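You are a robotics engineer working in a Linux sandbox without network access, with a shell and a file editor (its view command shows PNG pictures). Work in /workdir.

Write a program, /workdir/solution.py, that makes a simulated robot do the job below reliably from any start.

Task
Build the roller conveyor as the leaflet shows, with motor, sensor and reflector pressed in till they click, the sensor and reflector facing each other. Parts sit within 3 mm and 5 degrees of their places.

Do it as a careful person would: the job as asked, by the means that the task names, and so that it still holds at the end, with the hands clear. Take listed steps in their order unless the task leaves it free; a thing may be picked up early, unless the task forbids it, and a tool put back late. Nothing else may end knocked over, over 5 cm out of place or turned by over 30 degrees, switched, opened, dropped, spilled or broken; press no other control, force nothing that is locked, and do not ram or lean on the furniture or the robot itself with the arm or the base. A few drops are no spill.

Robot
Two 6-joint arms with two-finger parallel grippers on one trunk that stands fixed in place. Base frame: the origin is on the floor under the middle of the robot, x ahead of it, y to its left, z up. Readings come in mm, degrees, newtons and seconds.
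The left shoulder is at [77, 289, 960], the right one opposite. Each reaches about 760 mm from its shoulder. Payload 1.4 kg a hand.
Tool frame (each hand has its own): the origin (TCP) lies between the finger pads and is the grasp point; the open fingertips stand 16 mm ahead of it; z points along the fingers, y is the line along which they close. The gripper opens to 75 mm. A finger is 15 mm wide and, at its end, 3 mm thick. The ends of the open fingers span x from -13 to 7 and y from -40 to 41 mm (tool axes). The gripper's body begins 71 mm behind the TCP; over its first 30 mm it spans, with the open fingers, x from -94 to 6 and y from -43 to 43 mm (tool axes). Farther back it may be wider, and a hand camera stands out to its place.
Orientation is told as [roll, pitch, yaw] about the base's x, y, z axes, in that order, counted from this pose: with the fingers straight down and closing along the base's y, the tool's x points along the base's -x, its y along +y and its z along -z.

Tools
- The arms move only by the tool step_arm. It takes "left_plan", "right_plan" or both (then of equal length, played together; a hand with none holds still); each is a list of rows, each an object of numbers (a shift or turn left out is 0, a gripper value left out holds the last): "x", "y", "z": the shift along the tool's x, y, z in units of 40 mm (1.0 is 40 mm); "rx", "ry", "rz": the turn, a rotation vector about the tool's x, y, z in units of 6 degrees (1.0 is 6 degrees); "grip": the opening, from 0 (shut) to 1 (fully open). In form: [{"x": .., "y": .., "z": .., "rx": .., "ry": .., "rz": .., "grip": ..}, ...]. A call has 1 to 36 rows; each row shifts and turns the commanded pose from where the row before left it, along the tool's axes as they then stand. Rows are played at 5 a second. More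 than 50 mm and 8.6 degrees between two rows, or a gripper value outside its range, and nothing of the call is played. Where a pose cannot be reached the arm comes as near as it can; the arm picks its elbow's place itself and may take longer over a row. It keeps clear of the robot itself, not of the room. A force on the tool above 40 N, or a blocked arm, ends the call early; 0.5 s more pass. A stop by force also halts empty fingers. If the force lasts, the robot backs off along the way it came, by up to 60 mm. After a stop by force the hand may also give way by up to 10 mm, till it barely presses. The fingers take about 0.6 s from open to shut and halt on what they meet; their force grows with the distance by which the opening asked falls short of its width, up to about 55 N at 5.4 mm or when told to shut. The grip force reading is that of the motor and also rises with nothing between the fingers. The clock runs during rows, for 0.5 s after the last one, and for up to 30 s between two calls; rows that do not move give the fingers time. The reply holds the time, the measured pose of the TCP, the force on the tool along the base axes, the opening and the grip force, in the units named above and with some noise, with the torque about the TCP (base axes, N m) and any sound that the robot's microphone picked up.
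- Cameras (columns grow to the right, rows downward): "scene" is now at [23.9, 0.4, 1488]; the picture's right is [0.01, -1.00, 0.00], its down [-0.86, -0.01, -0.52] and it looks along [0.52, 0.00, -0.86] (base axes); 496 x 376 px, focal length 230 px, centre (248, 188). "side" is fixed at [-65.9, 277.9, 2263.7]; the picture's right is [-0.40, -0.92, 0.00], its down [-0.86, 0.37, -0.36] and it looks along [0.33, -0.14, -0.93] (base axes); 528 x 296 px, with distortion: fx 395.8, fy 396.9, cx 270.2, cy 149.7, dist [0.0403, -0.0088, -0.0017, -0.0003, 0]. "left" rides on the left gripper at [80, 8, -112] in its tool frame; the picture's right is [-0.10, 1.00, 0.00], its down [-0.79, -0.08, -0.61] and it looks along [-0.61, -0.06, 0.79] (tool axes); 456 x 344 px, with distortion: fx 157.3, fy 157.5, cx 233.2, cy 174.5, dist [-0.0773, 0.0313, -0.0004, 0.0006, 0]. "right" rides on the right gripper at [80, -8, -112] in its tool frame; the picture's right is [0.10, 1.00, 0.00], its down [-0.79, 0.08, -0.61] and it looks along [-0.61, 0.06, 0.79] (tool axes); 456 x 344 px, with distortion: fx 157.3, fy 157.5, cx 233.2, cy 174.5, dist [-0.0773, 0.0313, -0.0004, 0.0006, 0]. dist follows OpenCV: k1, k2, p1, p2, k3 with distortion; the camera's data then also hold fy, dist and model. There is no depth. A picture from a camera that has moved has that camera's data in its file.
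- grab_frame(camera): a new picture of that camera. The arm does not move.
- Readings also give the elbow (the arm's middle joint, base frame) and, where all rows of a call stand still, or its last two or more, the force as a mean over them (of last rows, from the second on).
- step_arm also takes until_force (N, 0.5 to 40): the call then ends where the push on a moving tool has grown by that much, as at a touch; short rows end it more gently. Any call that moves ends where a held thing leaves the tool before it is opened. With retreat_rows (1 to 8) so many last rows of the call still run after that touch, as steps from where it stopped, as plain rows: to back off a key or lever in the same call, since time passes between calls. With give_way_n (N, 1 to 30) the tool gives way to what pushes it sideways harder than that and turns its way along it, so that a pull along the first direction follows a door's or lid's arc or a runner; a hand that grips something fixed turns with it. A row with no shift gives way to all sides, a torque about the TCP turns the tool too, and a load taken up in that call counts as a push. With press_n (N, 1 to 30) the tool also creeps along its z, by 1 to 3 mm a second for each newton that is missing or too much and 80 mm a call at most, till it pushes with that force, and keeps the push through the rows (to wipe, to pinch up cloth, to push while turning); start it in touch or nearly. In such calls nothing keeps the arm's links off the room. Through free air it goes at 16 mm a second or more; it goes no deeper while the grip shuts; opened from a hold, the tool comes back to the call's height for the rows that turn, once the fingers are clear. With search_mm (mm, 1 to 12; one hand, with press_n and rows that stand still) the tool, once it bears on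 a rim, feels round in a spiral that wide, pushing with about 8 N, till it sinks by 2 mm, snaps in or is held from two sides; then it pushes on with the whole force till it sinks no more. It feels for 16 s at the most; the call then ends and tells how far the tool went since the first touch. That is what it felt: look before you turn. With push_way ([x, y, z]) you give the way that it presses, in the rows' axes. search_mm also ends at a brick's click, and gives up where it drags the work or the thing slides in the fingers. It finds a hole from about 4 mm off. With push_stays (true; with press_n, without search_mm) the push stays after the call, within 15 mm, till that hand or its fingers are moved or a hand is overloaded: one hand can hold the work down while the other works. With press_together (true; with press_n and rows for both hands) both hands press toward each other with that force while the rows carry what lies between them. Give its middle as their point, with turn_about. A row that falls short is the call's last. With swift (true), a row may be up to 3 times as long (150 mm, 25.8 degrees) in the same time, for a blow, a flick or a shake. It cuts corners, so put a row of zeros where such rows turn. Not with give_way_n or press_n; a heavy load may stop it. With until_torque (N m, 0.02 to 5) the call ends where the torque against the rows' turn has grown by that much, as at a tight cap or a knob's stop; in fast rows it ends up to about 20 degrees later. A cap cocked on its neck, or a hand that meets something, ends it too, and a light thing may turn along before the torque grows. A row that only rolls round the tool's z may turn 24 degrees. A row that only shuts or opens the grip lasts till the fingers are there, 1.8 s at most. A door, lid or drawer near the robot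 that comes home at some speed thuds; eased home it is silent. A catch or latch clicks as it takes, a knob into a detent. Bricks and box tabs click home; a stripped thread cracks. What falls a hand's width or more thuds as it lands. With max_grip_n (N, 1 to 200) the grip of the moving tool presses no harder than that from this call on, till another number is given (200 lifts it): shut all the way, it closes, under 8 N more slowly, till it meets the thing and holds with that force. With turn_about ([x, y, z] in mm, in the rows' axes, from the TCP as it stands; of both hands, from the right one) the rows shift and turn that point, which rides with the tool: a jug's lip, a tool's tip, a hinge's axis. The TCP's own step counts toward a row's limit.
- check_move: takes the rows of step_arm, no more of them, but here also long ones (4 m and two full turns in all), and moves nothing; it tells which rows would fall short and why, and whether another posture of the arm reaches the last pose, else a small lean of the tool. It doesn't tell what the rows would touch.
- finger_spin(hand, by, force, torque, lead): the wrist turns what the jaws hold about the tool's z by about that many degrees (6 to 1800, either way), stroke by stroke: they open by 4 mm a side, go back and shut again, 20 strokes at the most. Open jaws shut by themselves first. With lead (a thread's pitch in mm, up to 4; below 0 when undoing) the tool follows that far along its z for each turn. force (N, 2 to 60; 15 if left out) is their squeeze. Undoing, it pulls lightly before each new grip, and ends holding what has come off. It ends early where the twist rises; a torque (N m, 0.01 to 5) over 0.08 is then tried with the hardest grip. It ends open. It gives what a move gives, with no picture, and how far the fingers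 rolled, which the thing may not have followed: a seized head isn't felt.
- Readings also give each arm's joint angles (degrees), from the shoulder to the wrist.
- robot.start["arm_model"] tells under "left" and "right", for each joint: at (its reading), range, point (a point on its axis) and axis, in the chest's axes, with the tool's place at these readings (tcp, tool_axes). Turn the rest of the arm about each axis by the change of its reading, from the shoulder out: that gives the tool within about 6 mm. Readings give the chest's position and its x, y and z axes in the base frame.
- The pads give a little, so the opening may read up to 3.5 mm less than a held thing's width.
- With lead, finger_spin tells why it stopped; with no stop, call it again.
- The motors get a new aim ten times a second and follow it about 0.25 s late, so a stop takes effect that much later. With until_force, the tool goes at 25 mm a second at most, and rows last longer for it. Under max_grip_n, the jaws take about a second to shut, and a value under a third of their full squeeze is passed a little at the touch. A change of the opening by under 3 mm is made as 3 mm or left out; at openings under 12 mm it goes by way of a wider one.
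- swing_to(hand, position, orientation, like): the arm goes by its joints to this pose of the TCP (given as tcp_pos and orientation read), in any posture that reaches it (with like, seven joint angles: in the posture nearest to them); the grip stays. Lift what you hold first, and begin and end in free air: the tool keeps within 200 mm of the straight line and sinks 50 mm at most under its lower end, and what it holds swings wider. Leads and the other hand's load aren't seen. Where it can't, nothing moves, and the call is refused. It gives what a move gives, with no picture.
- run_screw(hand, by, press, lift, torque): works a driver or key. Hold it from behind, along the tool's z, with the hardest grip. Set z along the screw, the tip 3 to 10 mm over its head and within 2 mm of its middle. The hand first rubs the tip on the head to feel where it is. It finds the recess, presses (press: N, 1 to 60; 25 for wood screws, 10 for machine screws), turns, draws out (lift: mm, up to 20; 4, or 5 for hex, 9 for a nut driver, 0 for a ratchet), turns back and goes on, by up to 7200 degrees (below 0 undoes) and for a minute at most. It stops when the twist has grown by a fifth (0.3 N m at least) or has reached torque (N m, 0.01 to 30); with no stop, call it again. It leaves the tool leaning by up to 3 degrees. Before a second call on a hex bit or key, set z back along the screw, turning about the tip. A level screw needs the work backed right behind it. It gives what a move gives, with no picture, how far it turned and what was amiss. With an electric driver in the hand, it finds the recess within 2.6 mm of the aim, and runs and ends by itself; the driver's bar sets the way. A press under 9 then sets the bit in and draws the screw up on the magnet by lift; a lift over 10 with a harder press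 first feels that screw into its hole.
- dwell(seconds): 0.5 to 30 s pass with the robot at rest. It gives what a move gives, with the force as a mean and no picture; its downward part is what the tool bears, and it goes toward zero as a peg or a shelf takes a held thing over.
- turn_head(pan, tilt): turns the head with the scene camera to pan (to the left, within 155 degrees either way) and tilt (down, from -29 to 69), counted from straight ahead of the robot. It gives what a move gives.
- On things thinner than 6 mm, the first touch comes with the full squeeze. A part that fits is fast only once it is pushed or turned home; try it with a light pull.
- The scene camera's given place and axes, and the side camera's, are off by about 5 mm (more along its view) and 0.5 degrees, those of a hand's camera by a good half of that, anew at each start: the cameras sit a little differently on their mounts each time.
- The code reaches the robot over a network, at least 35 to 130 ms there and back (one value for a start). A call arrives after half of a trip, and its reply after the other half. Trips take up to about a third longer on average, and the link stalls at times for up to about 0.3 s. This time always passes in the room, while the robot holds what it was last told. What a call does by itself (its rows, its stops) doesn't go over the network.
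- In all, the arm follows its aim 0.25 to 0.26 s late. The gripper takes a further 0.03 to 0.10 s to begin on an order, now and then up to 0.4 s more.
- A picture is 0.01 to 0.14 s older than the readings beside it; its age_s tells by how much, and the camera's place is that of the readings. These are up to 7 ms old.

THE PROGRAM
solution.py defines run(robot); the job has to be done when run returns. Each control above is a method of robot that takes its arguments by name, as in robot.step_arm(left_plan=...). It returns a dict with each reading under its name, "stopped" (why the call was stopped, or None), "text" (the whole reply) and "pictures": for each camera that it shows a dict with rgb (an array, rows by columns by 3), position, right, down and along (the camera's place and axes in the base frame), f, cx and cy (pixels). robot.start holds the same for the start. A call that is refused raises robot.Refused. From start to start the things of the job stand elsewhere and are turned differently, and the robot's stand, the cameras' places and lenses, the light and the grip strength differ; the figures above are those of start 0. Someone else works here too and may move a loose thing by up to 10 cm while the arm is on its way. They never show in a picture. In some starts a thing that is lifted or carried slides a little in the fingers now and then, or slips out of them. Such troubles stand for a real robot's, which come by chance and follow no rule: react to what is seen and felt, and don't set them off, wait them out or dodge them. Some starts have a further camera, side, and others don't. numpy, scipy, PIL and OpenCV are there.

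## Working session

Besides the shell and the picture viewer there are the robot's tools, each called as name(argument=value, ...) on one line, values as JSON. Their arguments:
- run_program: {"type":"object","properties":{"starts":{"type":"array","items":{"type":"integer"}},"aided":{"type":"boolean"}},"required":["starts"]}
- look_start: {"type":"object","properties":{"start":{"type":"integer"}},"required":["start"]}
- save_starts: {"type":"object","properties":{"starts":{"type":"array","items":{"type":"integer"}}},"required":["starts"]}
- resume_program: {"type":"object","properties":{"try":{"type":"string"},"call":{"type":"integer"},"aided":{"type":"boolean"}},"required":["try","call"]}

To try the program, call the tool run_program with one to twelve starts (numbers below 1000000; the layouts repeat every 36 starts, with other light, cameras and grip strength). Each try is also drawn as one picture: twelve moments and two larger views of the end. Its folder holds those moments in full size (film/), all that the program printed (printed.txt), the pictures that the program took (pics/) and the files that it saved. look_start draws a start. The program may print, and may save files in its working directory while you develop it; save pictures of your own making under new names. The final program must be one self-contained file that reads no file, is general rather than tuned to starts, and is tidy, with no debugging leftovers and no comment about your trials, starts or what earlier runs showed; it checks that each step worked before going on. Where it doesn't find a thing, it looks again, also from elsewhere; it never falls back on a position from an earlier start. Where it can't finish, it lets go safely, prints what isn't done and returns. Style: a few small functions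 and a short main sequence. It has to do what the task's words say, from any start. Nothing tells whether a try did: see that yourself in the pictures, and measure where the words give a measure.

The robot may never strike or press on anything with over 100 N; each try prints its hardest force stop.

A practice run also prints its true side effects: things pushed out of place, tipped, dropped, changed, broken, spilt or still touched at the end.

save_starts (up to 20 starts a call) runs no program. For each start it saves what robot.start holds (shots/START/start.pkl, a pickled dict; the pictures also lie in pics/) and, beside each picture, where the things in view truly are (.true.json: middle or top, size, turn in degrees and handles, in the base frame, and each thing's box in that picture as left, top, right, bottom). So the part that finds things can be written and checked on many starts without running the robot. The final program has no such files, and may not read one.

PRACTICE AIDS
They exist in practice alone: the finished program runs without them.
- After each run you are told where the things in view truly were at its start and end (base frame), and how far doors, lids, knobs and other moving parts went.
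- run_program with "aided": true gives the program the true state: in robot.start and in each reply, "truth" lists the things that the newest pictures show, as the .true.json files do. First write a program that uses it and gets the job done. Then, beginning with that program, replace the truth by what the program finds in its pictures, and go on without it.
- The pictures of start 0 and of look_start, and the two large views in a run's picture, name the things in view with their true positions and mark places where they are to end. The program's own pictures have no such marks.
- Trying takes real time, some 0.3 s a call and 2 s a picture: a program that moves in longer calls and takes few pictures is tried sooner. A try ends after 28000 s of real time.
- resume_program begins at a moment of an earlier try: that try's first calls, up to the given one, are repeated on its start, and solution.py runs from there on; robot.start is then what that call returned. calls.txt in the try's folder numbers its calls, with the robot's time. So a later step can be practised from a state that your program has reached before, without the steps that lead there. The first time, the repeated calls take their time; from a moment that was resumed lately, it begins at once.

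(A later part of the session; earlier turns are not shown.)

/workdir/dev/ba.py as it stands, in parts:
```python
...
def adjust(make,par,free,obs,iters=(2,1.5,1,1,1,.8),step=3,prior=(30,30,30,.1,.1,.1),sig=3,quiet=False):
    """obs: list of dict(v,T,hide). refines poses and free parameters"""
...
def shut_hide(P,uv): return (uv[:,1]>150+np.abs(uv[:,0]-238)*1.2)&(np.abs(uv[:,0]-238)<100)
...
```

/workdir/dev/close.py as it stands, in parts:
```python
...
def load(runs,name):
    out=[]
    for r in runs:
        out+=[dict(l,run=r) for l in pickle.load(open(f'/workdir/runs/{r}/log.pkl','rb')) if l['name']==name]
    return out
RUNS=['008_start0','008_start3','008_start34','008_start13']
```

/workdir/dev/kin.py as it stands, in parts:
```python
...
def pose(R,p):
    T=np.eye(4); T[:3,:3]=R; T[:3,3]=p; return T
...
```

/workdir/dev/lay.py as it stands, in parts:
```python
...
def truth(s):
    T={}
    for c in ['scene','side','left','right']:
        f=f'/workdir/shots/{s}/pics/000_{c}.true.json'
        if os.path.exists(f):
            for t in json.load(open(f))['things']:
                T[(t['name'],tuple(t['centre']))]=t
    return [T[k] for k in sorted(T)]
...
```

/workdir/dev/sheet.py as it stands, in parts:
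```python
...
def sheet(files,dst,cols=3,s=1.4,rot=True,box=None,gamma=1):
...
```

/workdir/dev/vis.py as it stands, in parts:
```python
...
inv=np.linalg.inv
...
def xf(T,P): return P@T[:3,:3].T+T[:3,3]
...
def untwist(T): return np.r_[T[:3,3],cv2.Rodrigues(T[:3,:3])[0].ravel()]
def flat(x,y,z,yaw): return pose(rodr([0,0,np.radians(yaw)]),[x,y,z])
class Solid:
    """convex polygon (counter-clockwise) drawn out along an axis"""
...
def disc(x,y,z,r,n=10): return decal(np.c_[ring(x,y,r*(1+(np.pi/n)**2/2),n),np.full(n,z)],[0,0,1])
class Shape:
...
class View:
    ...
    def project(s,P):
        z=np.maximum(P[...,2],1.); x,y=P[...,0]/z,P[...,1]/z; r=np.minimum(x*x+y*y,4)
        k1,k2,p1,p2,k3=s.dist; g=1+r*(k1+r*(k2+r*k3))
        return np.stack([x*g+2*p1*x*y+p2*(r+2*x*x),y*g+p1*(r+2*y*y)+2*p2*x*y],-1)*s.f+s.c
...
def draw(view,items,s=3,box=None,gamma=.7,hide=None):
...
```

```bash
cd /workdir/dev; cat kin.py vis.py ba.py sheet.py close.py lay.py
```

```text
import numpy as np
from scipy.spatial.transform import Rotation as Rot
R0=np.diag([-1.,1,-1])
def R_of(o): return Rot.from_euler('xyz',o,degrees=True).as_matrix()@R0
def o_of(R): return Rot.from_matrix(R@R0.T).as_euler('xyz',degrees=True)
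def pose(R,p):
    T=np.eye(4); T[:3,:3]=R; T[:3,3]=p; return T
def rodr(v):
    import cv2
    return cv2.Rodrigues(np.asarray(v,float))[0]
J=[0,1,3,4,5,6]
class Kin:
    def __init__(s,start,hand):
        m=start['arm_model'][hand]; c=np.array(start['chest position'])
        s.q0=np.array(m['at'])[J]; s.lim=np.array(m['range'])[J]
        s.pt=np.array(m['point'])[J]+c; s.ax=np.array(m['axis'])[J]; s.ax/=np.linalg.norm(s.ax,axis=1)[:,None]
        u,_,v=np.linalg.svd(np.array(m['tool_axes']).T)
        s.T0=pose(u@v,np.array(m['tcp'])+c)
    def fk(s,q,full=False):
        T=np.eye(4); P=[];A=[]
        for i in range(6):
            P.append(T[:3,:3]@s.pt[i]+T[:3,3]); A.append(T[:3,:3]@s.ax[i])
            R=rodr(s.ax[i]*np.radians(q[i]-s.q0[i])); T=T@pose(R,s.pt[i]-R@s.pt[i])
        T=T@s.T0
        return (T,np.array(P),np.array(A)) if full else T
    def ik(s,G,q,n=40):
        q=np.array(q,float)
        for _ in range(n):
            T,P,A=s.fk(q,True)
            e=np.r_[G[:3,3]-T[:3,3],200*Rot.from_matrix(G[:3,:3]@T[:3,:3].T).as_rotvec()]
            if np.linalg.norm(e)<.05: return q,0
            Jm=np.r_[np.cross(A,T[:3,3]-P).T,200*A.T]
            d=np.degrees(np.linalg.solve(Jm.T@Jm+25*np.eye(6),Jm.T@e))
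            q=np.clip(q+d*min(1,25/np.abs(d).max()),s.lim[:,0],s.lim[:,1])
        return q,np.linalg.norm(e)
import numpy as np, cv2
from scipy.spatial.transform import Rotation as Rot
from kin import pose,rodr
inv=np.linalg.inv
GAM=[2.]; OPT=dict(crease=.3,share=1,sn=1,kp=0)
def xf(T,P): return P@T[:3,:3].T+T[:3,3]
def twist(v): return pose(rodr(v[3:]),v[:3])
def untwist(T): return np.r_[T[:3,3],cv2.Rodrigues(T[:3,:3])[0].ravel()]
def flat(x,y,z,yaw): return pose(rodr([0,0,np.radians(yaw)]),[x,y,z])
class Solid:
    """convex polygon (counter-clockwise) drawn out along an axis"""
    def __init__(s,poly,lo,hi,axis=2,smooth=False,tag=0):
        poly=np.array(poly,float); n=len(poly); s.tag=tag
        o=[(axis+1)%3,(axis+2)%3,axis]
        def up(p2,h):
            P=np.zeros((len(p2),3)); P[:,o]=np.c_[p2,np.full(len(p2),h)]; return P
        A,B=up(poly,lo),up(poly,hi); d=np.roll(poly,-1,0)-poly
        N=up(np.c_[d[:,1],-d[:,0]]/np.linalg.norm(d,axis=1)[:,None],0); e=np.eye(3)[axis]
        s.planes=np.r_[np.c_[N,(N*A).sum(1)],[np.r_[e,hi]],[np.r_[-e,-lo]]]
        s.verts=np.r_[A,B]; s.edges=[]
        for i in range(n):
            j=(i+1)%n
            s.edges+=[(A[i],A[j],N[i],-e,0),(B[i],B[j],N[i],e,0),(A[i],B[i],N[i-1],N[i],smooth)]
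def box(x0,x1,y0,y1,z0,z1,**k): return Solid([(x0,y0),(x1,y0),(x1,y1),(x0,y1)],z0,z1,**k)
def ring(a,b,r,n): 
    t=np.arange(n)*2*np.pi/n; return np.c_[a+r*np.cos(t),b+r*np.sin(t)]
def cyl(a,b,r,lo,hi,axis=2,n=12,**k): return Solid(ring(a,b,r*(1+(np.pi/n)**2/6),n),lo,hi,axis,True,**k)
def decal(P,normal):
    P=np.array(P,float); n=np.array(normal,float)
    return [(P[i-1],P[i],n,n,0) for i in range(len(P))]
def disc(x,y,z,r,n=10): return decal(np.c_[ring(x,y,r*(1+(np.pi/n)**2/2),n),np.full(n,z)],[0,0,1])
class Shape:
    def __init__(s,solids,decals=(),step=4,like=None):
        s.solids=solids; m=max(len(a.planes) for a in solids)
        s.planes=np.array([a.planes[np.arange(m)%len(a.planes)] for a in solids])
        s.verts=np.concatenate([a.verts for a in solids])
        E=[e+(a.tag,) for a in solids for e in a.edges]+[e+(-1,) for e in decals]
        s.counts=like.counts if like else [max(1,int(np.linalg.norm(e[1]-e[0])/step+.5)) for e in E]
        rows=[]
        for i,((a,b,n1,n2,sm,tag),c) in enumerate(zip(E,s.counts)):
            L=np.linalg.norm(b-a)
            rows+=[np.r_[a+(b-a)*(k+.5)/c,(b-a)/L,n1,n2,sm,L/c,tag,i] for k in range(c)]
        D=np.array(rows)
        if like: s.keep=like.keep
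        else:
            P,n1,n2=D[:,:3],D[:,6:9],D[:,9:12]
            t1=np.cross(n1,D[:,3:6]); t1*=-np.sign((t1*n2).sum(1)-1e-9)[:,None]
            t2=np.cross(n2,D[:,3:6]); t2*=-np.sign((t2*n1).sum(1)-1e-9)[:,None]
            a,b=s.inside(P+.1*(n1+t1)),s.inside(P+.1*(n2+t2)); c=s.inside(P+.1*(n1+n2))
            s.keep=(D[:,14]<0)|(~a&~b&~c)|((a^b)&c&(D[:,12]==0))
        D=D[s.keep]; s.P,s.t,s.n1,s.n2=D[:,:3],D[:,3:6],D[:,6:9],D[:,9:12]; s.smooth=D[:,12]>0; s.len=D[:,13]; s.tag=D[:,14]; s.edge=D[:,15].astype(int)
    def inside(s,P):
        return ((s.planes[:,:,:3]@P.T-s.planes[:,:,3:]).max(1)<0).any(0)
    def hides(s,eye,P,grow=-.08):
        """which of the points P are hidden from eye (both in the shape's frame)"""
        out=np.zeros(len(P),bool)
        for a in s.solids:
            N,d=a.planes[:,:3],a.planes[:,3:]+grow
            f0=N@P.T-d; f1=(N@eye)[:,None]-d
            t=f0/(f0-f1+1e-12)
            enter=np.where(f0>0,np.where(f1>0,2,t),0).max(0); leave=np.where((f0<=0)&(f1>0),t,1).min(0)
            out|=enter<leave
        return out
    def seen(s,eye):
        v=eye-s.P; a,b=(v*s.n1).sum(1),(v*s.n2).sum(1)
        i=np.flatnonzero(np.where(s.smooth,a*b<0,(a>0)|(b>0)))
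        return i[~s.hides(eye,s.P[i])]
class View:
    def __init__(s,pic):
        s.rgb=pic['rgb']; s.h,s.w=s.rgb.shape[:2]
        u,_,v=np.linalg.svd(np.array([pic['right'],pic['down'],pic['along']]).T)
        s.T=pose(u@v,pic['position'])
        s.f=np.array([pic['f'],pic.get('fy',pic['f'])]); s.c=np.array([pic['cx'],pic['cy']])-.5
        s.dist=np.array(pic.get('dist',np.zeros(5)),float)
        s.img=cv2.GaussianBlur(255*(s.rgb.astype(np.float32)/255)**GAM[0],(0,0),.6)
    def project(s,P):
        z=np.maximum(P[...,2],1.); x,y=P[...,0]/z,P[...,1]/z; r=np.minimum(x*x+y*y,4)
        k1,k2,p1,p2,k3=s.dist; g=1+r*(k1+r*(k2+r*k3))
        return np.stack([x*g+2*p1*x*y+p2*(r+2*x*x),y*g+p1*(r+2*y*y)+2*p2*x*y],-1)*s.f+s.c
    def rays(s,uv):
        K=np.array([[s.f[0],0,s.c[0]],[0,s.f[1],s.c[1]],[0,0,1]])
        p=cv2.undistortPointsIter(np.array(uv,float).reshape(-1,1,2),K,s.dist,None,None,(3,30,1e-4))[:,0]
        return np.c_[p,np.ones(len(p))]
    def sample(s,uv,img=None):
        return cv2.remap(s.img if img is None else img,uv.astype(np.float32),None,cv2.INTER_LINEAR,borderMode=cv2.BORDER_REPLICATE)
    def within(s,uv,m=3): return (uv[...,0]>m)&(uv[...,0]<s.w-1-m)&(uv[...,1]>m)&(uv[...,1]<s.h-1-m)
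def edge_offsets(view,uv,n,sigma,reach=None):
    """shift along n to the likeliest edge near each point, and how far to trust it"""
    reach=int(2.5*sigma+2); o=np.arange(-reach,reach+.1,.5); t=np.c_[-n[:,1],n[:,0]]
    G=uv[:,None]+o[:,None]*n[:,None]
    I=sum(view.sample(G+k*t[:,None]) for k in(-1.2,0,1.2))/3
    g=np.linalg.norm(I[:,2:]-I[:,:-2],axis=2)/1.73; o=o[1:-1]
    a,b,c=g[:,:-2],g[:,1:-1],g[:,2:]
    peak=(b>a)&(b>=c); pos=o[1:-1]+.25*(c-a)/np.maximum(2*b-a-c,1e-6)*peak
    b=b/(GAM[0]*(I[:,2:-2].mean(2)+25/GAM[0]**2))
    w=peak*b*b/(b*b+.035**2)*np.sqrt(b+1e-6)*np.exp(-.5*(pos/sigma)**2)
    k=w.argmax(1); r=np.arange(len(k)); b=b[r,k]; d=pos[r,k]
    return d,peak[r,k]*b*b/(b*b+.035**2)*np.exp(-.5*(d/sigma)**2)*w[r,k]/(w.sum(1)+1e-9),b
def observe(view,shape,T,sigma,hide=None,idx=None):
    """T: shape in camera frame. returns idx, normals, offsets, weights, jacobian for a twist in the shape's frame"""
    i=shape.seen(inv(T)[:3,3]) if idx is None else idx
    P=xf(T,shape.P[i]); uv=view.project(P)
    ok=view.within(uv)&(P[:,2]>20)
    if hide is not None: ok&=~hide(P,uv)
    i,P,uv=i[ok],P[ok],uv[ok]
    if len(i)==0: return i,uv,uv,np.zeros(0),np.zeros(0),np.zeros((0,6)),np.zeros(0)
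    D=np.stack([view.project(P+.1*T[:3,k])-uv for k in range(3)],-1)*10
    t=(D@shape.t[i][:,:,None])[...,0]; L=np.linalg.norm(t,axis=1); n=np.c_[t[:,1],-t[:,0]]/(L[:,None]+1e-9)
    d,w,b=edge_offsets(view,uv,n,sigma)
    a=(n[:,None]@D)[:,0]; span=L*shape.len[i]; size=np.minimum(span/3,1.5)
    v=inv(T)[:3,3]-shape.P[i]
    kind=np.where(((v*shape.n1[i]).sum(1)*(v*shape.n2[i]).sum(1)<0)|(shape.tag[i]<0),1,OPT['crease'])
    if sigma<3.5 and OPT['share']:
        hit=uv+d[:,None]*n; t=t/(L[:,None]+1e-9); st=np.maximum(span,2)*.7; sn=max(sigma*OPT['sn'],.5)
        across=hit@n.T-(uv*n).sum(1); along=hit@t.T-(uv*t).sum(1)
        rival=kind*span/(2.507*st)*np.exp(-.5*(along/st)**2-.5*(across/sn)**2)*(n@n.T)**8
        own=kind*np.exp(-.5*(d/sn)**2)
        w=w*own/np.maximum(rival.sum(1),own+1e-9)
    w=w*kind**OPT['kp']; size=size*kind
    return i,uv,n,d,w*size/kind,np.c_[a,np.cross(shape.P[i],a)],size
def fit(view,shape,T,prior=(30,30,30,.1,.1,.1),sigmas=(6,6,4,4,3,2,2,1.4,1,1,1),hide=None):
    T0=T; W=np.diag(1/np.array(prior,float)**2)
    for s in sigmas:
        i,uv,n,d,w,Jm,size=observe(view,shape,T,s,hide)
        H=(Jm.T*w)@Jm/s**2
        T=T@twist(np.linalg.solve(H+W,(Jm.T*w)@d/s**2-W@untwist(inv(T0)@T)))
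    return T,w.sum()/(size.sum()+1e-9),H,size.sum()
def draw(view,items,s=3,box=None,gamma=.7,hide=None):
    im=cv2.resize((255*(view.rgb/255)**gamma).astype(np.uint8),None,fx=s,fy=s,interpolation=cv2.INTER_CUBIC)
    for shape,T in items:
        i,uv,n,d,w,_,size=observe(view,shape,T,1,hide)
        for p,k in zip(uv,w/(size+1e-9)):
            c=np.round((p+.5)*s-.5).astype(int)
            cv2.circle(im,tuple(c.tolist()),1 if s>3.5 else 0,(0,255,0) if k>.35 else (255,0,255),-1)
            if s<=3.5: im[c[1]:c[1]+2,c[0]:c[0]+2]=(0,255,0) if k>.35 else (255,0,255)
    if box is not None: im=im[int(box[1]*s):int(box[3]*s),int(box[0]*s):int(box[2]*s)]
    return im
def rectify(view,T,xr,yr,z,s=4,axes=(0,1,2)):
    X,Y=np.meshgrid(np.arange(xr[0],xr[1],1/s),np.arange(yr[1],yr[0],-1/s))
    P=np.zeros(X.shape+(3,)); P[...,axes[0]]=X; P[...,axes[1]]=Y; P[...,axes[2]]=z
    im=cv2.remap((255*(view.rgb/255)**.6).astype(np.uint8),view.project(xf(T,P)).astype(np.float32),None,cv2.INTER_CUBIC)
    for x in range(int(np.ceil(xr[0]/10))*10,int(xr[1]),10):
        for y in range(int(np.ceil(yr[0]/10))*10,int(yr[1]),10):
            cv2.circle(im,(int((x-xr[0])*s),int((yr[1]-y)*s)),2 if x%50==0 and y%50==0 else 1,(0,255,255) if x and y else (255,0,0),-1)
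    return im
from vis import *
np.set_printoptions(precision=2,suppress=True,linewidth=200)
def adjust(make,par,free,obs,iters=(2,1.5,1,1,1,.8),step=3,prior=(30,30,30,.1,.1,.1),sig=3,quiet=False):
    """obs: list of dict(v,T,hide). refines poses and free parameters"""
    par=dict(par); p0=np.array([par[k] for k in free],float)
    for s in iters:
        S=Shape(*make(par),step=step); dP=[]
        for k in free:
            q=dict(par); q[k]+=.02; dP.append((Shape(*make(q),like=S).P-S.P)/.02)
        dP=np.array(dP); A=np.eye(len(free))/sig**2; b=-(np.array([par[k] for k in free])-p0)/sig**2; keep=[]
        for o in obs:
            W=np.diag(1/np.array(o.get('prior',prior),float)**2)
            i,uv,n,d,w,Jm,size=observe(o['v'],S,o['T'],s,o.get('hide'))
            o['q']=w.sum()/(size.sum()+1e-9); w=w/s**2
            Jp=np.einsum('kij,ij->ik',dP[:,i],Jm[:,:3])
            H=inv((Jm.T*w)@Jm+W); C=(Jm.T*w)@Jp; g=(Jm.T*w)@d-W@untwist(inv(o.setdefault('T0',o['T']))@o['T'])
            A+=(Jp.T*w)@Jp-C.T@H@C; b+=(Jp.T*w)@d-C.T@H@g; keep.append((H,C,g))
        x=np.linalg.solve(A,b)
        for k,v in zip(free,x): par[k]+=v
        for o,(H,C,g) in zip(obs,keep): o['T']=o['T']@twist(H@(g-C@x))
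    if not quiet: print(' '.join(f'{k}={par[k]:.2f}({e:.2f})' for k,e in zip(free,np.sqrt(np.diag(inv(A))))),'q',np.mean([o['q'] for o in obs]).round(3))
    return par,Shape(*make(par),step=step)
def grip_hide(P,uv): return (uv[:,1]>150+np.maximum(0,np.abs(uv[:,0]-228)-60)*1.0)&(np.abs(uv[:,0]-228)<120)
def shut_hide(P,uv): return (uv[:,1]>150+np.abs(uv[:,0]-238)*1.2)&(np.abs(uv[:,0]-238)<100)
def wall(x,y,hx,hy,w,z0,z1):
    return [box(x-hx,x+hx,y-hy,y-hy+w,z0,z1),box(x-hx,x+hx,y+hy-w,y+hy,z0,z1),box(x-hx,x-hx+w,y-hy+w,y+hy-w,z0,z1),box(x+hx-w,x+hx,y-hy+w,y+hy-w,z0,z1)]
import sys,glob
from PIL import Image, ImageDraw
def sheet(files,dst,cols=3,s=1.4,rot=True,box=None,gamma=1):
    ims=[]
    for f in files:
        m=Image.open(f).convert('RGB') if isinstance(f,str) else Image.fromarray(f)
        if rot: m=m.rotate(180)
        if box: m=m.crop(box)
        if gamma!=1: m=m.point(lambda v:int(255*(v/255)**gamma))
        m=m.resize((int(m.width*s),int(m.height*s)),Image.BICUBIC)
        if isinstance(f,str): ImageDraw.Draw(m).text((3,3),f.split('/')[-1],fill=(255,255,0))
        ims.append(m)
    w,h=max(m.width for m in ims),max(m.height for m in ims); rows=-(-len(ims)//cols)
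    o=Image.new('RGB',(w*cols,h*rows))
    for i,m in enumerate(ims): o.paste(m,(i%cols*w,i//cols*h))
    o.save(dst)
import sys,pickle,numpy as np,cv2
sys.path.insert(0,'/workdir/dev')
from sheet import sheet
def load(runs,name):
    out=[]
    for r in runs:
        out+=[dict(l,run=r) for l in pickle.load(open(f'/workdir/runs/{r}/log.pkl','rb')) if l['name']==name]
    return out
RUNS=['008_start0','008_start3','008_start34','008_start13']
import json,glob,os,pickle
def truth(s):
    T={}
    for c in ['scene','side','left','right']:
        f=f'/workdir/shots/{s}/pics/000_{c}.true.json'
        if os.path.exists(f):
            for t in json.load(open(f))['things']:
                T[(t['name'],tuple(t['centre']))]=t
    return [T[k] for k in sorted(T)]
if __name__=='__main__':
    import numpy as np
    from collections import defaultdict
    R=defaultdict(list)
    for s in range(40):
        T=truth(s); d=pickle.load(open(f'/workdir/shots/{s}/start.pkl','rb'))
        b=[t for t in T if t['name']=='conveyor bed'][0]
        m=[t for t in T if t['name']=='gear motor'][0]
        print(s,len(T),list(d['pictures']),'bed',b['centre'],b['yaw'],'motor',m['centre'],m['yaw'],m['tilt'],m['size'],'head',d['head pan, tilt'], d['pictures']['scene']['f'],d['pictures']['left']['f'],d['pictures']['left']['rgb'].shape,d['pictures']['scene']['rgb'].shape,d['chest position'])
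        for t in T: R[t['name']].append(t['centre']+[t['tilt']])
    for k,v in R.items():
        v=np.array(v); print(k,v.min(0),v.max(0),sorted(set(map(tuple,v[:,2:].tolist()))))
```

View /workdir/start0/pics/000_scene.png

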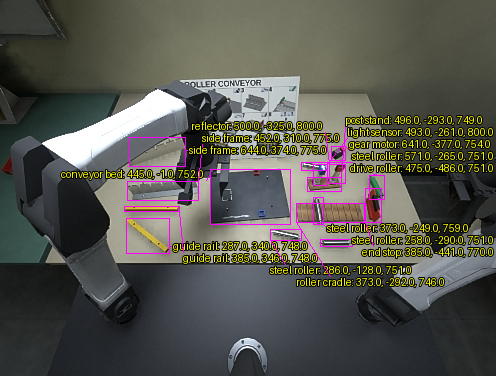

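```bash
cd /workdir/dev; cat t5.py; python -c "
from close import *
import collections
for r in RUNS:
    L=pickle.load(open(f'/workdir/runs/{r}/log.pkl','rb'))
    print(r,collections.Counter(l['name'] for l in L))
print(L[3].keys(), L[3]['view'], L[3]['truth'][0])
from lay import truth
for t in truth(0): print(t)
"; ls /workdir/view
```

```text
import sys,pickle; sys.path.insert(0,'/workdir/dev')
exec(open('/workdir/dev/t3.py').read().split("for mode in [")[0])
from sheet import sheet
S=[box(-140,140,-105,105,2.5,10)]+[cyl(a*80,b*61,2.5,10,22.6,n=8) for a in(1,-1) for b in(1,-1)]
for b in(1,-1): S+=wall(40,b*88,10.55,10.55,3,10,22.2)
S+=wall(-80,0,17.6,23.7,2.4,10,14.6)
bed=Shape(S)


names=['fx','fy','cx','cy','k1','k2','p1','p2']; eps=np.array([.1,.1,.1,.1,1e-3,1e-3,1e-4,1e-4]); pri=np.array([5,5,5,5,.05,.05,.003,.003])
def setp(v,x):
    if not hasattr(v,'b'): v.b=(v.f.copy(),v.c.copy(),v.dist.copy())
    v.f=v.b[0]+x[:2]; v.c=v.b[1]+x[2:4]; v.dist=v.b[2]+np.r_[x[4:],0]
for st,h in [(0,'left'),(0,'right'),(2,'left'),(2,'right'),(30,'left'),(30,'right'),(5,'left'),(6,'left')]:
    L=[l for l in pickle.load(open(f'/workdir/runs/009_start{st}/log.pkl','rb'))[1:] if l['h']==h]
    S=[o for o in O if (o['st'],o['h'])==(st,h)]
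    for l,o in zip(L,S): o['v']=View(l['pic'])
    S=[o for o in S if o['q']>.65]
    x=np.zeros(8)
    for it in range(8):
        A=np.diag(1/pri**2); b=-x/pri**2; keep=[]; ss=0; ww=0
        for o in S:
            v=o['v']; setp(v,x)
            i,uv,n,d,w,Jm,size=observe(v,bed,o['T'],1,grip_hide); P=xf(o['T'],bed.P[i]); Jp=[]
            for k in range(8): setp(v,x+np.eye(8)[k]*eps[k]); Jp.append(((v.project(P)-uv)*n).sum(1)/eps[k])
            Jp=np.array(Jp).T; ss+=w@d**2; ww+=w.sum()
            H=inv((Jm.T*w)@Jm+1e-6*np.eye(6)); C=(Jm.T*w)@Jp; g=(Jm.T*w)@d
            A+=(Jp.T*w)@Jp-C.T@H@C; b+=(Jp.T*w)@d-C.T@H@g; keep.append((H,C,g))
        dx=np.linalg.solve(A,b); x+=dx
        for o,(H,C,g) in zip(S,keep): o['T']=o['T']@twist(H@(g-C@dx))
        if it==0: r0=np.sqrt(ss/ww)
    print(st,h,v.b[0],v.b[1],v.b[2][:2],'delta',x*[1,1,1,1,100,100,1e3,1e3],'rms %.3f %.3f'%(r0,np.sqrt(ss/ww)))
print(np.sqrt(np.diag(inv(A)))*[1,1,1,1,100,100,1e3,1e3])
008_start0 Counter({'conveyor bed': 13, 'side frame': 8, 'guide rail': 8, 'steel roller': 8, 'end stop': 4, 'drive roller': 3, 'light sensor': 3, 'reflector': 3})
008_start3 Counter({'conveyor bed': 13, 'guide rail': 8, 'side frame': 7, 'drive roller': 4, 'steel roller': 4, 'gear motor': 4, 'light sensor': 3, 'reflector': 3, 'end stop': 1})
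008_start34 Counter({'conveyor bed': 13, 'side frame': 12, 'guide rail': 8, 'steel roller': 7, 'drive roller': 4, 'end stop': 3, 'gear motor': 3, 'light sensor': 3, 'reflector': 1})
008_start13 Counter({'conveyor bed': 15, 'guide rail': 8, 'side frame': 7, 'drive roller': 4, 'end stop': 3, 'gear motor': 3, 'light sensor': 3, 'reflector': 3})
dict_keys(['name', 'h', 'pic', 'truth', 'view']) (-70, -35) {'name': 'conveyor bed', 'centre': [274.0, 180.0, 752.0], 'size': [280.0, 210.0, 24.0], 'yaw': -93.0, 'tilt': 0, 'foot_top_z': [740.0, 764.0]}
{'name': 'conveyor bed', 'centre': [445.0, -1.0, 752.0], 'size': [280.0, 210.0, 24.0], 'yaw': -85.0, 'tilt': 0, 'foot_top_z': [740.0, 764.0], 'box': [378, 137, 610, 218]}
{'name': 'drive roller', 'centre': [475.0, -486.0, 751.0], 'size': [22.0, 104.0, 22.0], 'yaw': 98.0, 'tilt': 0, 'foot_top_z': [740.0, 762.0], 'box': [265, 162, 274, 192]}
{'name': 'end stop', 'centre': [385.0, -441.0, 770.0], 'size': [14.0, 112.0, 60.0], 'yaw': -96.0, 'tilt': 0, 'foot_top_z': [740.0, 800.0], 'box': [287, 129, 317, 178]}
{'name': 'gear motor', 'centre': [641.0, -377.0, 754.0], 'size': [28.0, 56.0, 34.0], 'yaw': -37.0, 'tilt': 90, 'foot_top_z': [740.0, 768.0]}
{'name': 'guide rail', 'centre': [287.0, 340.0, 748.0], 'size': [190.0, 14.0, 16.0], 'yaw': 55.0, 'tilt': 0, 'foot_top_z': [740.0, 756.0]}
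{'name': 'guide rail', 'centre': [385.0, 346.0, 748.0], 'size': [190.0, 14.0, 16.0], 'yaw': -90.0, 'tilt': 0, 'foot_top_z': [740.0, 756.0]}
{'name': 'light sensor', 'centre': [493.0, -261.0, 800.0], 'size': [24.0, 28.0, 104.0], 'yaw': -83.0, 'tilt': 0, 'foot_top_z': [748.0, 852.0], 'box': [345, 188, 378, 224]}
{'name': 'post stand', 'centre': [496.0, -293.0, 749.0], 'size': [120.0, 50.0, 18.0], 'yaw': -83.0, 'tilt': 0, 'foot_top_z': [740.0, 758.0], 'box': [312, 179, 363, 194]}
{'name': 'reflector', 'centre': [500.0, -325.0, 800.0], 'size': [28.0, 24.0, 104.0], 'yaw': -83.0, 'tilt': 0, 'foot_top_z': [748.0, 852.0], 'box': [321, 188, 349, 222]}
{'name': 'roller cradle', 'centre': [373.0, -292.0, 746.0], 'size': [230.0, 70.0, 12.0], 'yaw': -90.0, 'tilt': 0, 'foot_top_z': [740.0, 752.0], 'box': [308, 131, 428, 166]}
{'name': 'side frame', 'centre': [452.0, 310.0, 775.0], 'size': [240.0, 29.0, 70.0], 'yaw': -82.0, 'tilt': 0, 'foot_top_z': [740.0, 810.0], 'box': [571, 189, 609, 210]}
{'name': 'side frame', 'centre': [644.0, 374.0, 775.0], 'size': [240.0, 29.0, 70.0], 'yaw': 116.0, 'tilt': 0, 'foot_top_z': [740.0, 810.0], 'box': [513, 231, 622, 274]}
{'name': 'steel roller', 'centre': [258.0, -290.0, 751.0], 'size': [22.0, 104.0, 22.0], 'yaw': -180.0, 'tilt': 0, 'foot_top_z': [740.0, 762.0], 'box': [370, 86, 439, 104]}
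{'name': 'steel roller', 'centre': [286.0, -128.0, 751.0], 'size': [22.0, 104.0, 22.0], 'yaw': 167.0, 'tilt': 0, 'foot_top_z': [740.0, 762.0], 'box': [460, 93, 554, 127]}
{'name': 'steel roller', 'centre': [373.0, -249.0, 759.0], 'size': [22.0, 104.0, 22.0], 'yaw': -90.0, 'tilt': 6, 'foot_top_z': [747.0, 771.0], 'box': [368, 132, 404, 172]}
{'name': 'steel roller', 'centre': [571.0, -265.0, 751.0], 'size': [22.0, 104.0, 22.0], 'yaw': 166.0, 'tilt': 0, 'foot_top_z': [740.0, 762.0], 'box': [322, 199, 350, 212]}
a.png
b.png
```

```bash
cd /workdir/dev; export OMP_NUM_THREADS=1 OPENBLAS_NUM_THREADS=1; cat > m0.py <<'E'
from close import *
from ba import *
def Tw(t):
    return flat(t['centre'][0],t['centre'][1],740,t['yaw'])
def near(l):
    c=[t for t in l['truth'] if t['name']==l['name']]
    v=View(l['pic'])
    def off(t):
        P=xf(inv(v.T),np.array([t['centre']]))[0]; return np.linalg.norm(P)
    return min(c,key=off) if c else None
def crop(l,t,m=12,s=3):
    v=View(l['pic']); T=inv(v.T)@Tw(t); a=np.array(t['size'])/2
    B=np.array([[x*a[0],y*a[1],z] for x in(-1,1) for y in(-1,1) for z in(0,t['foot_top_z'][1]-740)])
    uv=v.project(xf(T,B)); lo=np.maximum(uv.min(0)-m,0).astype(int); hi=np.minimum(uv.max(0)+m,[v.w,v.h]).astype(int)
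    return np.ascontiguousarray(v.rgb[lo[1]:hi[1],lo[0]:hi[0]])
if __name__=='__main__':
    L=load(RUNS,sys.argv[1]); a,b=int(sys.argv[2]),int(sys.argv[3])
    ims=[crop(l,near(l)) for l in L[a:b] if near(l)]
    print(len(L),[m.shape for m in ims])
    sheet(ims,'/workdir/view/a.png',cols=int(sys.argv[4]),s=float(sys.argv[5]),gamma=.75)
E
python m0.py 'side frame' 0 8 2 2.6
```

```text
34 [(69, 288, 3), (130, 297, 3), (135, 267, 3), (179, 113, 3), (134, 315, 3), (142, 384, 3), (160, 295, 3), (164, 293, 3)]
```

View /workdir/view/a.png

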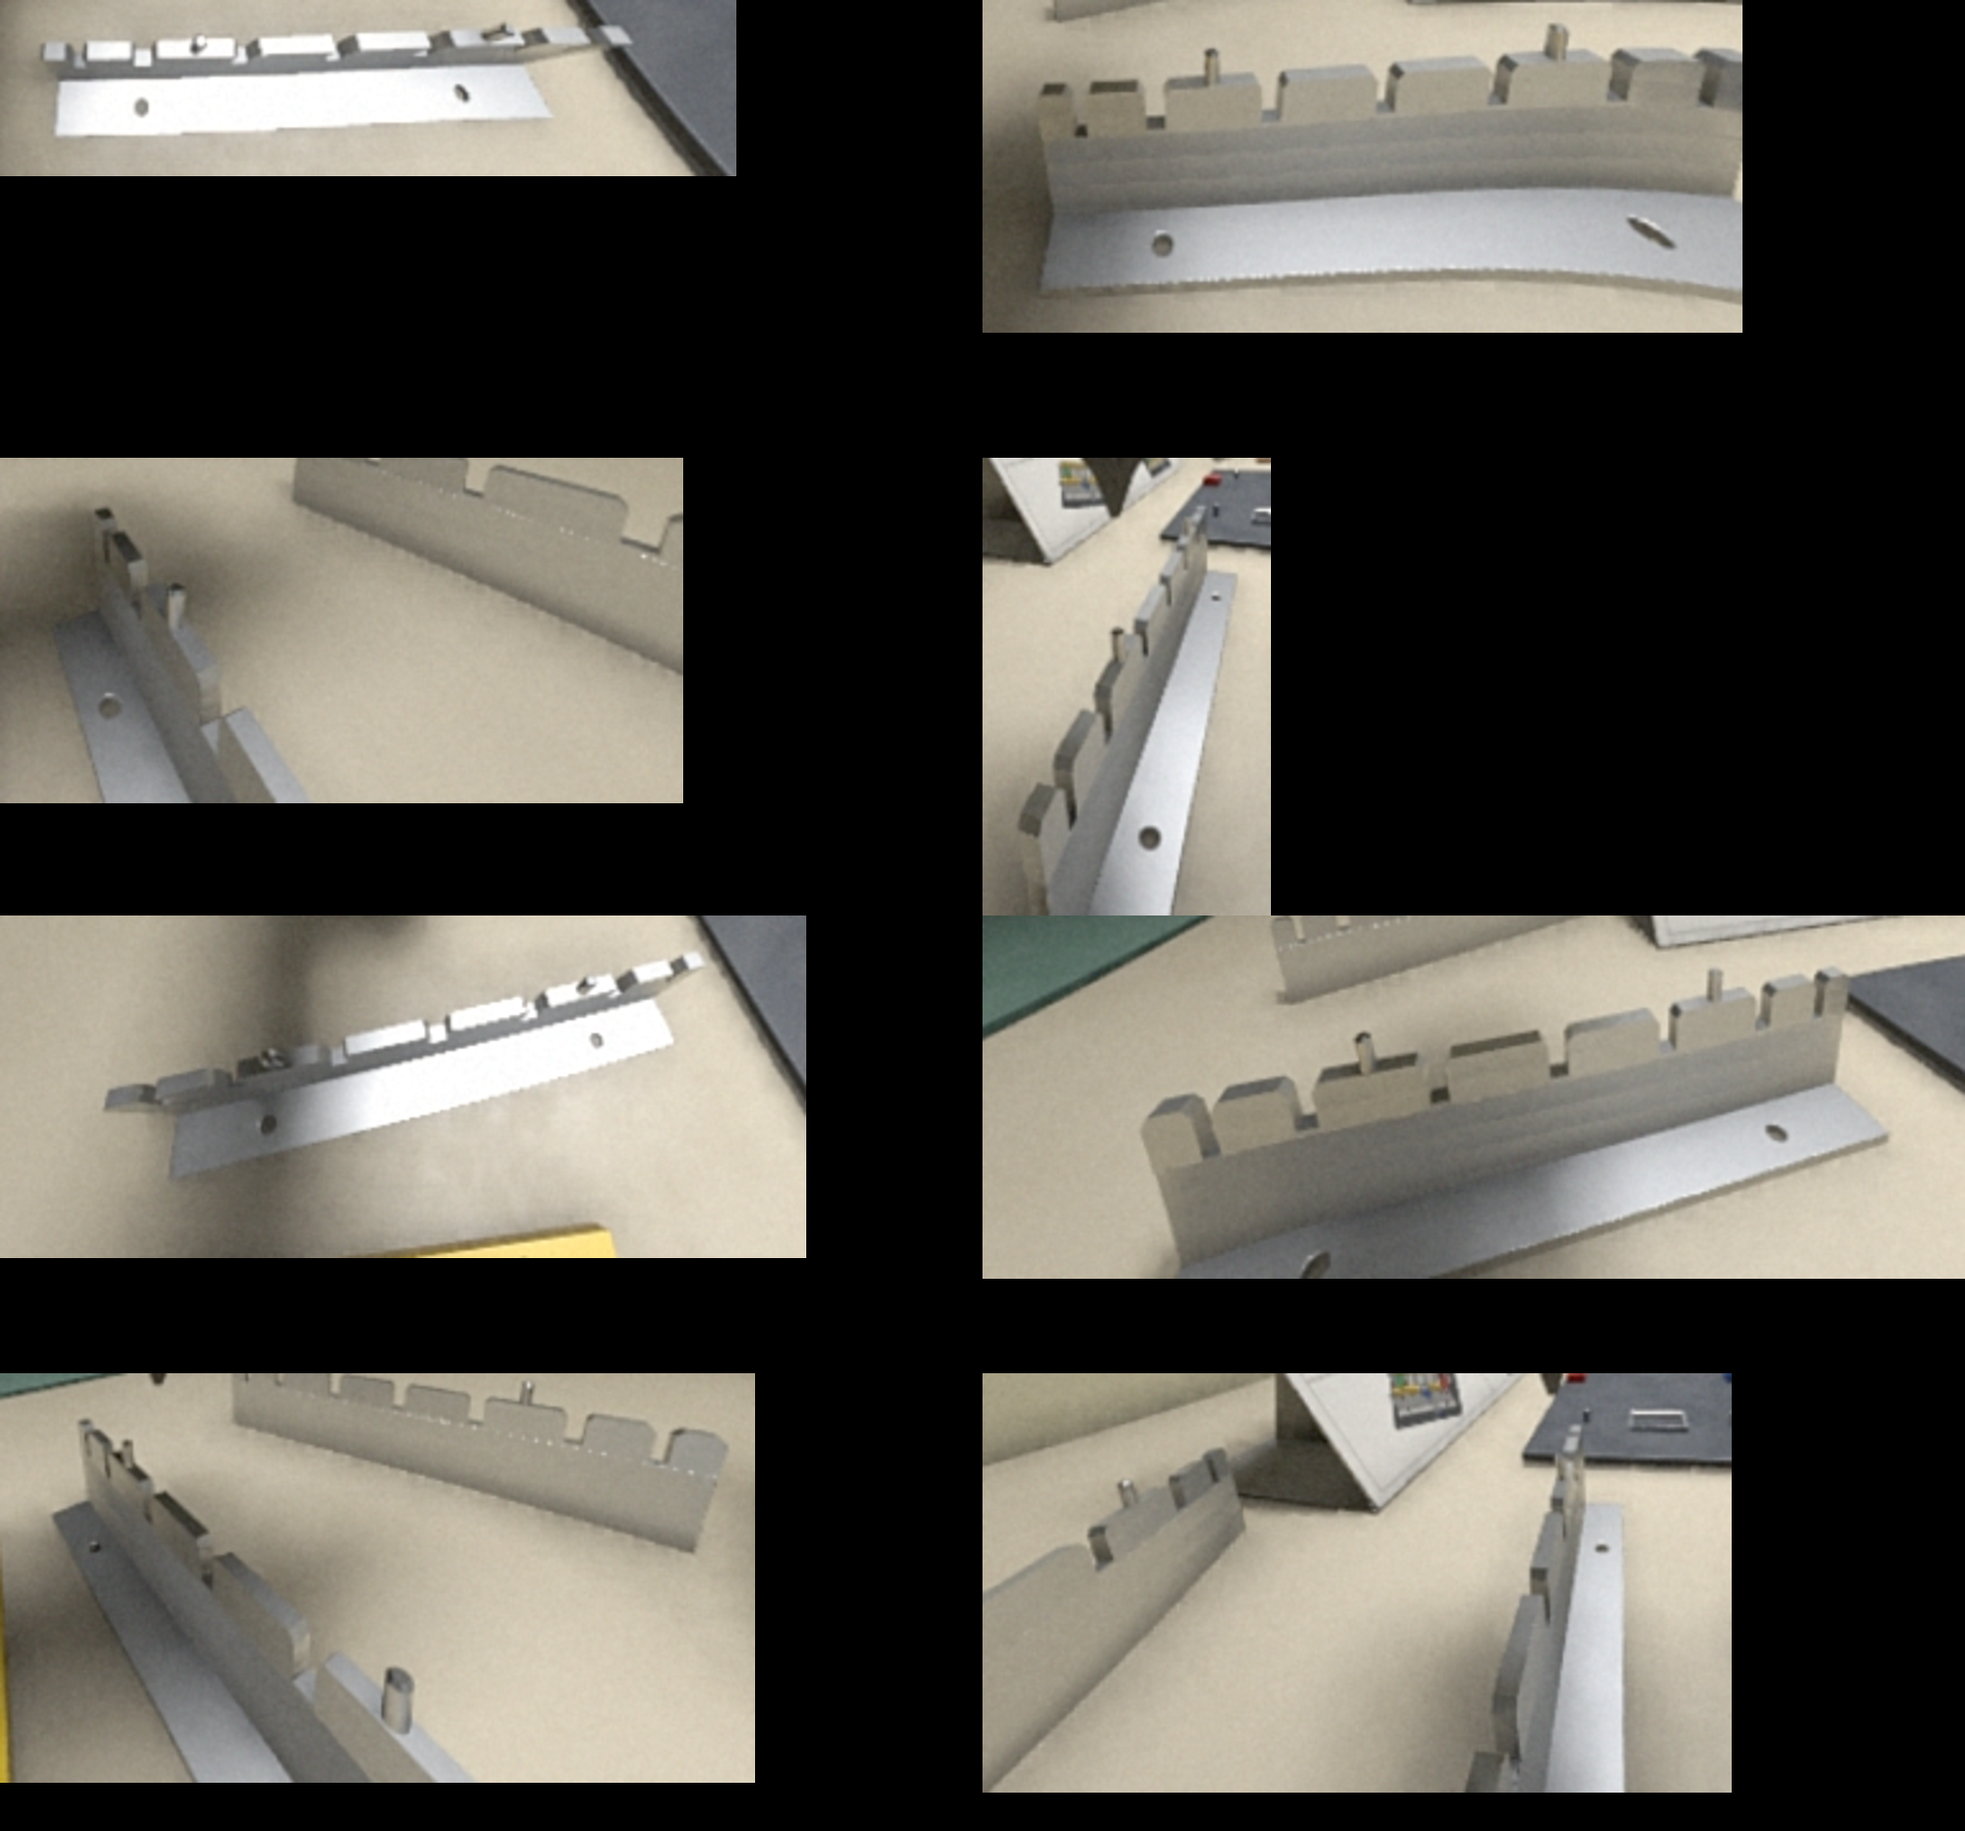

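```bash
cd /workdir/dev; export OMP_NUM_THREADS=1 OPENBLAS_NUM_THREADS=1; cat > m1.py <<'E'
from m0 import *
import itertools
def corner_hide(P,uv): return shut_hide(P,uv)|(np.hypot(P[:,0],P[:,1])>1.3*P[:,2])
def prism(poly,lo,hi,axis,**k):
    poly=np.array(poly,float); d=np.roll(poly,-1,0)
    if (poly[:,0]*d[:,1]-poly[:,1]*d[:,0]).sum()<0: poly=poly[::-1]
    return Solid(poly,lo,hi,axis,**k)
def align(l,S,Ts,rng=(-12,0,12),hide=corner_hide,prior=(15,15,8,.06,.06,.08)):
    v=View(l['pic']); best=None; c=[]
    for T0 in Ts:
        for dx,dy in itertools.product(rng,rng):
            T=inv(v.T)@pose(np.eye(3),[dx,dy,0])@T0
            T,q,H,n=fit(v,S,T,prior,(6,4,3,2,1.4),hide); c.append((q,T))
    c.sort(key=lambda a:-a[0])
    for q,T in c[:3]:
        T,q,H,n=fit(v,S,T,(30,30,30,.1,.1,.1),(3,2,2,1.4,1.4,1,1,1),hide)
        if best is None or q>best['q']: best=dict(v=v,T=T,q=q,hide=hide,n=n)
    return best
def show(obs,S,dst='/workdir/view/a.png',cols=2,s=3,m=10):
    ims=[]
    for o in obs:
        uv=o['v'].project(xf(o['T'],S.verts)); lo=np.maximum(uv.min(0)-m,0); hi=np.minimum(uv.max(0)+m,[456,344])
        ims.append(np.ascontiguousarray(draw(o['v'],[(S,o['T'])],s,(lo[0],lo[1],hi[0],hi[1]),hide=o['hide'])))
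    sheet(ims,dst,cols=cols,s=1)
def frame(p):
    t,h,hs,c,cz=p['t'],p['h'],p['hs'],p['c'],p['cz']
    S=[box(-120,120,0,t,0,hs),box(-120,120,t,p['W'],0,p['ft'])]
    cuts=[(-p['e'],p['ew'])]+[(k*p['pitch'],p['sw']) for k in range(-2,3)]+[(p['e'],p['ew'])]
    xs=[-120]+[x+s*w for x,w in cuts for s in(-1,1)]+[120]
    for a,b in zip(xs[::2],xs[1::2]):
        S.append(prism([(hs,a),(h-cz,a),(h,a+c),(h,b-c),(h-cz,b),(hs,b)],0,t,1))
    S+=[cyl(s*p['px'],t/2,p['pr'],h,p['ph'],n=8) for s in(1,-1)]
    return S,disc(p['hx'],p['hy'],p['ft'],p['hr'])+disc(-p['hx'],p['hy'],p['ft'],p['hr'])
FP=dict(t=5,h=58,hs=44,c=3,cz=3,W=29,ft=4,e=104,ew=2.5,pitch=40,sw=3.3,px=60,pr=2.2,ph=70,hx=80,hy=17,hr=3.2)
if __name__=='__main__':
    S=Shape(*frame(FP),step=5); obs=[]
    for l in load(RUNS,'side frame'):
        t=near(l)
        if not t: continue
        o=align(l,S,[Tw(t)@flat(0,0,0,a)@flat(0,-14.5,0,0) for a in(0,180)]); obs.append(o)
        print(round(o['q'],2),int(o['n']),untwist(inv(Tw(t))@o['v'].T@o['T'])*[1,1,1,57,57,57])
    pickle.dump(obs,open('o_frame.pkl','wb'))
E
time python m1.py
```

```text
0.83 336 [  -2.72   17.27   -4.02   -0.44    0.58 -178.77]
0.87 301 [  -2.41   19.81   -0.01    0.01    1.28 -178.79]
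0.66 146 [ -4.49  17.67  -1.42   2.02  -1.44 178.76]
0.74 244 [  0.31  14.29  -3.31   0.31   1.12 178.85]
0.79 348 [  -0.45   16.57   -1.3    -1.08    1.2  -178.87]
0.88 355 [  -0.23   18.49    0.42    0.52    1.83 -178.57]
0.79 223 [ -1.76  18.05   0.82   0.85  -2.14 178.89]
0.74 181 [  2.21  14.16  -3.04  -0.72   0.88 179.01]
0.84 207 [ -6.3   18.57   2.34   0.19  -3.25 177.71]
0.57 125 [ -0.26  18.04   2.96  -2.38  -2.21 178.87]
0.85 290 [ -0.19  21.9    2.17  -1.95  -3.67 178.28]
0.79 340 [  -0.09   19.39   -3.16    2.4     2.96 -178.84]
0.86 353 [ -1.4   21.69   1.86  -0.29  -3.41 177.8 ]
0.75 180 [  1.1   17.49  -2.05  -2.59  -0.73 178.58]
0.85 227 [  0.26  22.1    2.68  -2.22  -4.99 178.62]
0.84 286 [  -1.23   13.58   -1.      0.17   -0.13 -179.01]
0.78 234 [ -0.54  14.     0.8   -0.23  -0.15 178.87]
0.71 137 [   0.06   16.75   -1.5    -0.97    1.05 -178.96]
0.74 253 [ -3.47  12.    -0.83   0.43   0.57 179.  ]
0.81 345 [  -0.81   13.63   -0.11   -0.61    0.34 -178.88]
0.78 362 [   0.04   13.23    1.47    0.12    1.11 -178.69]
0.69 207 [   1.1    16.34   -0.62   -0.94    1.63 -178.88]
0.75 190 [  0.02  13.45  -2.52  -0.3   -0.04 178.86]
0.74 102 [   0.33   17.1     2.99   -1.16   -0.21 -177.74]
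0.0 0 [ 12.41 -26.07  -0.     0.     0.     0.  ]
0.76 203 [  -3.96   13.1     0.98   -0.49   -1.27 -178.28]
0.78 204 [   2.67   11.58    0.19    0.04   -0.82 -178.33]
0.79 212 [  -9.64   26.16    5.99    1.83    3.84 -178.72]
0.65 129 [ -10.7    21.51    1.71   -0.03    5.16 -177.97]
0.91 308 [  -2.88   25.65    4.74    2.91    1.26 -178.06]
0.81 331 [  -6.1    22.32   -3.2     1.21    2.42 -176.49]
0.82 356 [  -6.41   25.84    3.51    2.36    4.   -178.43]
0.66 184 [ -14.36   20.08   -4.72    1.17    2.7  -178.02]
0.92 234 [  -0.16   22.56    2.02    3.45    0.93 -178.14]
real	0m16.245s
user	0m15.539s
sys	0m0.696s
```

```bash
cd /workdir/dev; export OMP_NUM_THREADS=1 OPENBLAS_NUM_THREADS=1; cat > m2.py <<'E'
from m1 import *
obs=[o for o in pickle.load(open('o_frame.pkl','rb')) if o['q']>.73]
p=FP; free=[k for k in FP]
for it in range(3): p,S=adjust(frame,p,free,obs,iters=(2,1.5,1,1) if it==0 else (1,.8,.7))
print({k:round(v,1) for k,v in p.items()})
show([obs[i] for i in(1,4,10,13)],S,s=3.2)
E
time python m2.py
```

```text
t=6.07(0.04) h=58.71(0.17) hs=42.56(0.17) c=1.99(0.05) cz=3.29(0.10) W=28.86(0.05) ft=5.03(0.09) e=106.12(0.08) ew=2.39(0.05) pitch=40.04(0.04) sw=3.41(0.03) px=60.04(0.08) pr=2.50(0.04) ph=69.69(0.20) hx=80.17(0.10) hy=18.13(0.10) hr=3.60(0.06) q 0.958
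t=6.07(0.03) h=58.68(0.12) hs=42.57(0.12) c=2.02(0.04) cz=3.18(0.07) W=28.84(0.04) ft=5.06(0.06) e=106.04(0.06) ew=2.38(0.04) pitch=40.01(0.03) sw=3.40(0.02) px=59.98(0.05) pr=2.54(0.03) ph=69.59(0.14) hx=80.07(0.07) hy=18.12(0.07) hr=3.61(0.04) q 0.956
t=6.07(0.03) h=58.65(0.12) hs=42.55(0.12) c=2.02(0.04) cz=3.19(0.07) W=28.84(0.04) ft=5.07(0.06) e=106.03(0.06) ew=2.39(0.04) pitch=40.00(0.03) sw=3.40(0.02) px=59.97(0.05) pr=2.54(0.03) ph=69.56(0.14) hx=80.03(0.07) hy=18.12(0.07) hr=3.60(0.04) q 0.961
{'t': np.float64(6.1), 'h': np.float64(58.6), 'hs': np.float64(42.5), 'c': np.float64(2.0), 'cz': np.float64(3.2), 'W': np.float64(28.8), 'ft': np.float64(5.1), 'e': np.float64(106.0), 'ew': np.float64(2.4), 'pitch': np.float64(40.0), 'sw': np.float64(3.4), 'px': np.float64(60.0), 'pr': np.float64(2.5), 'ph': np.float64(69.6), 'hx': np.float64(80.0), 'hy': np.float64(18.1), 'hr': np.float64(3.6)}
real	0m8.619s
user	0m8.252s
sys	0m0.372s
```

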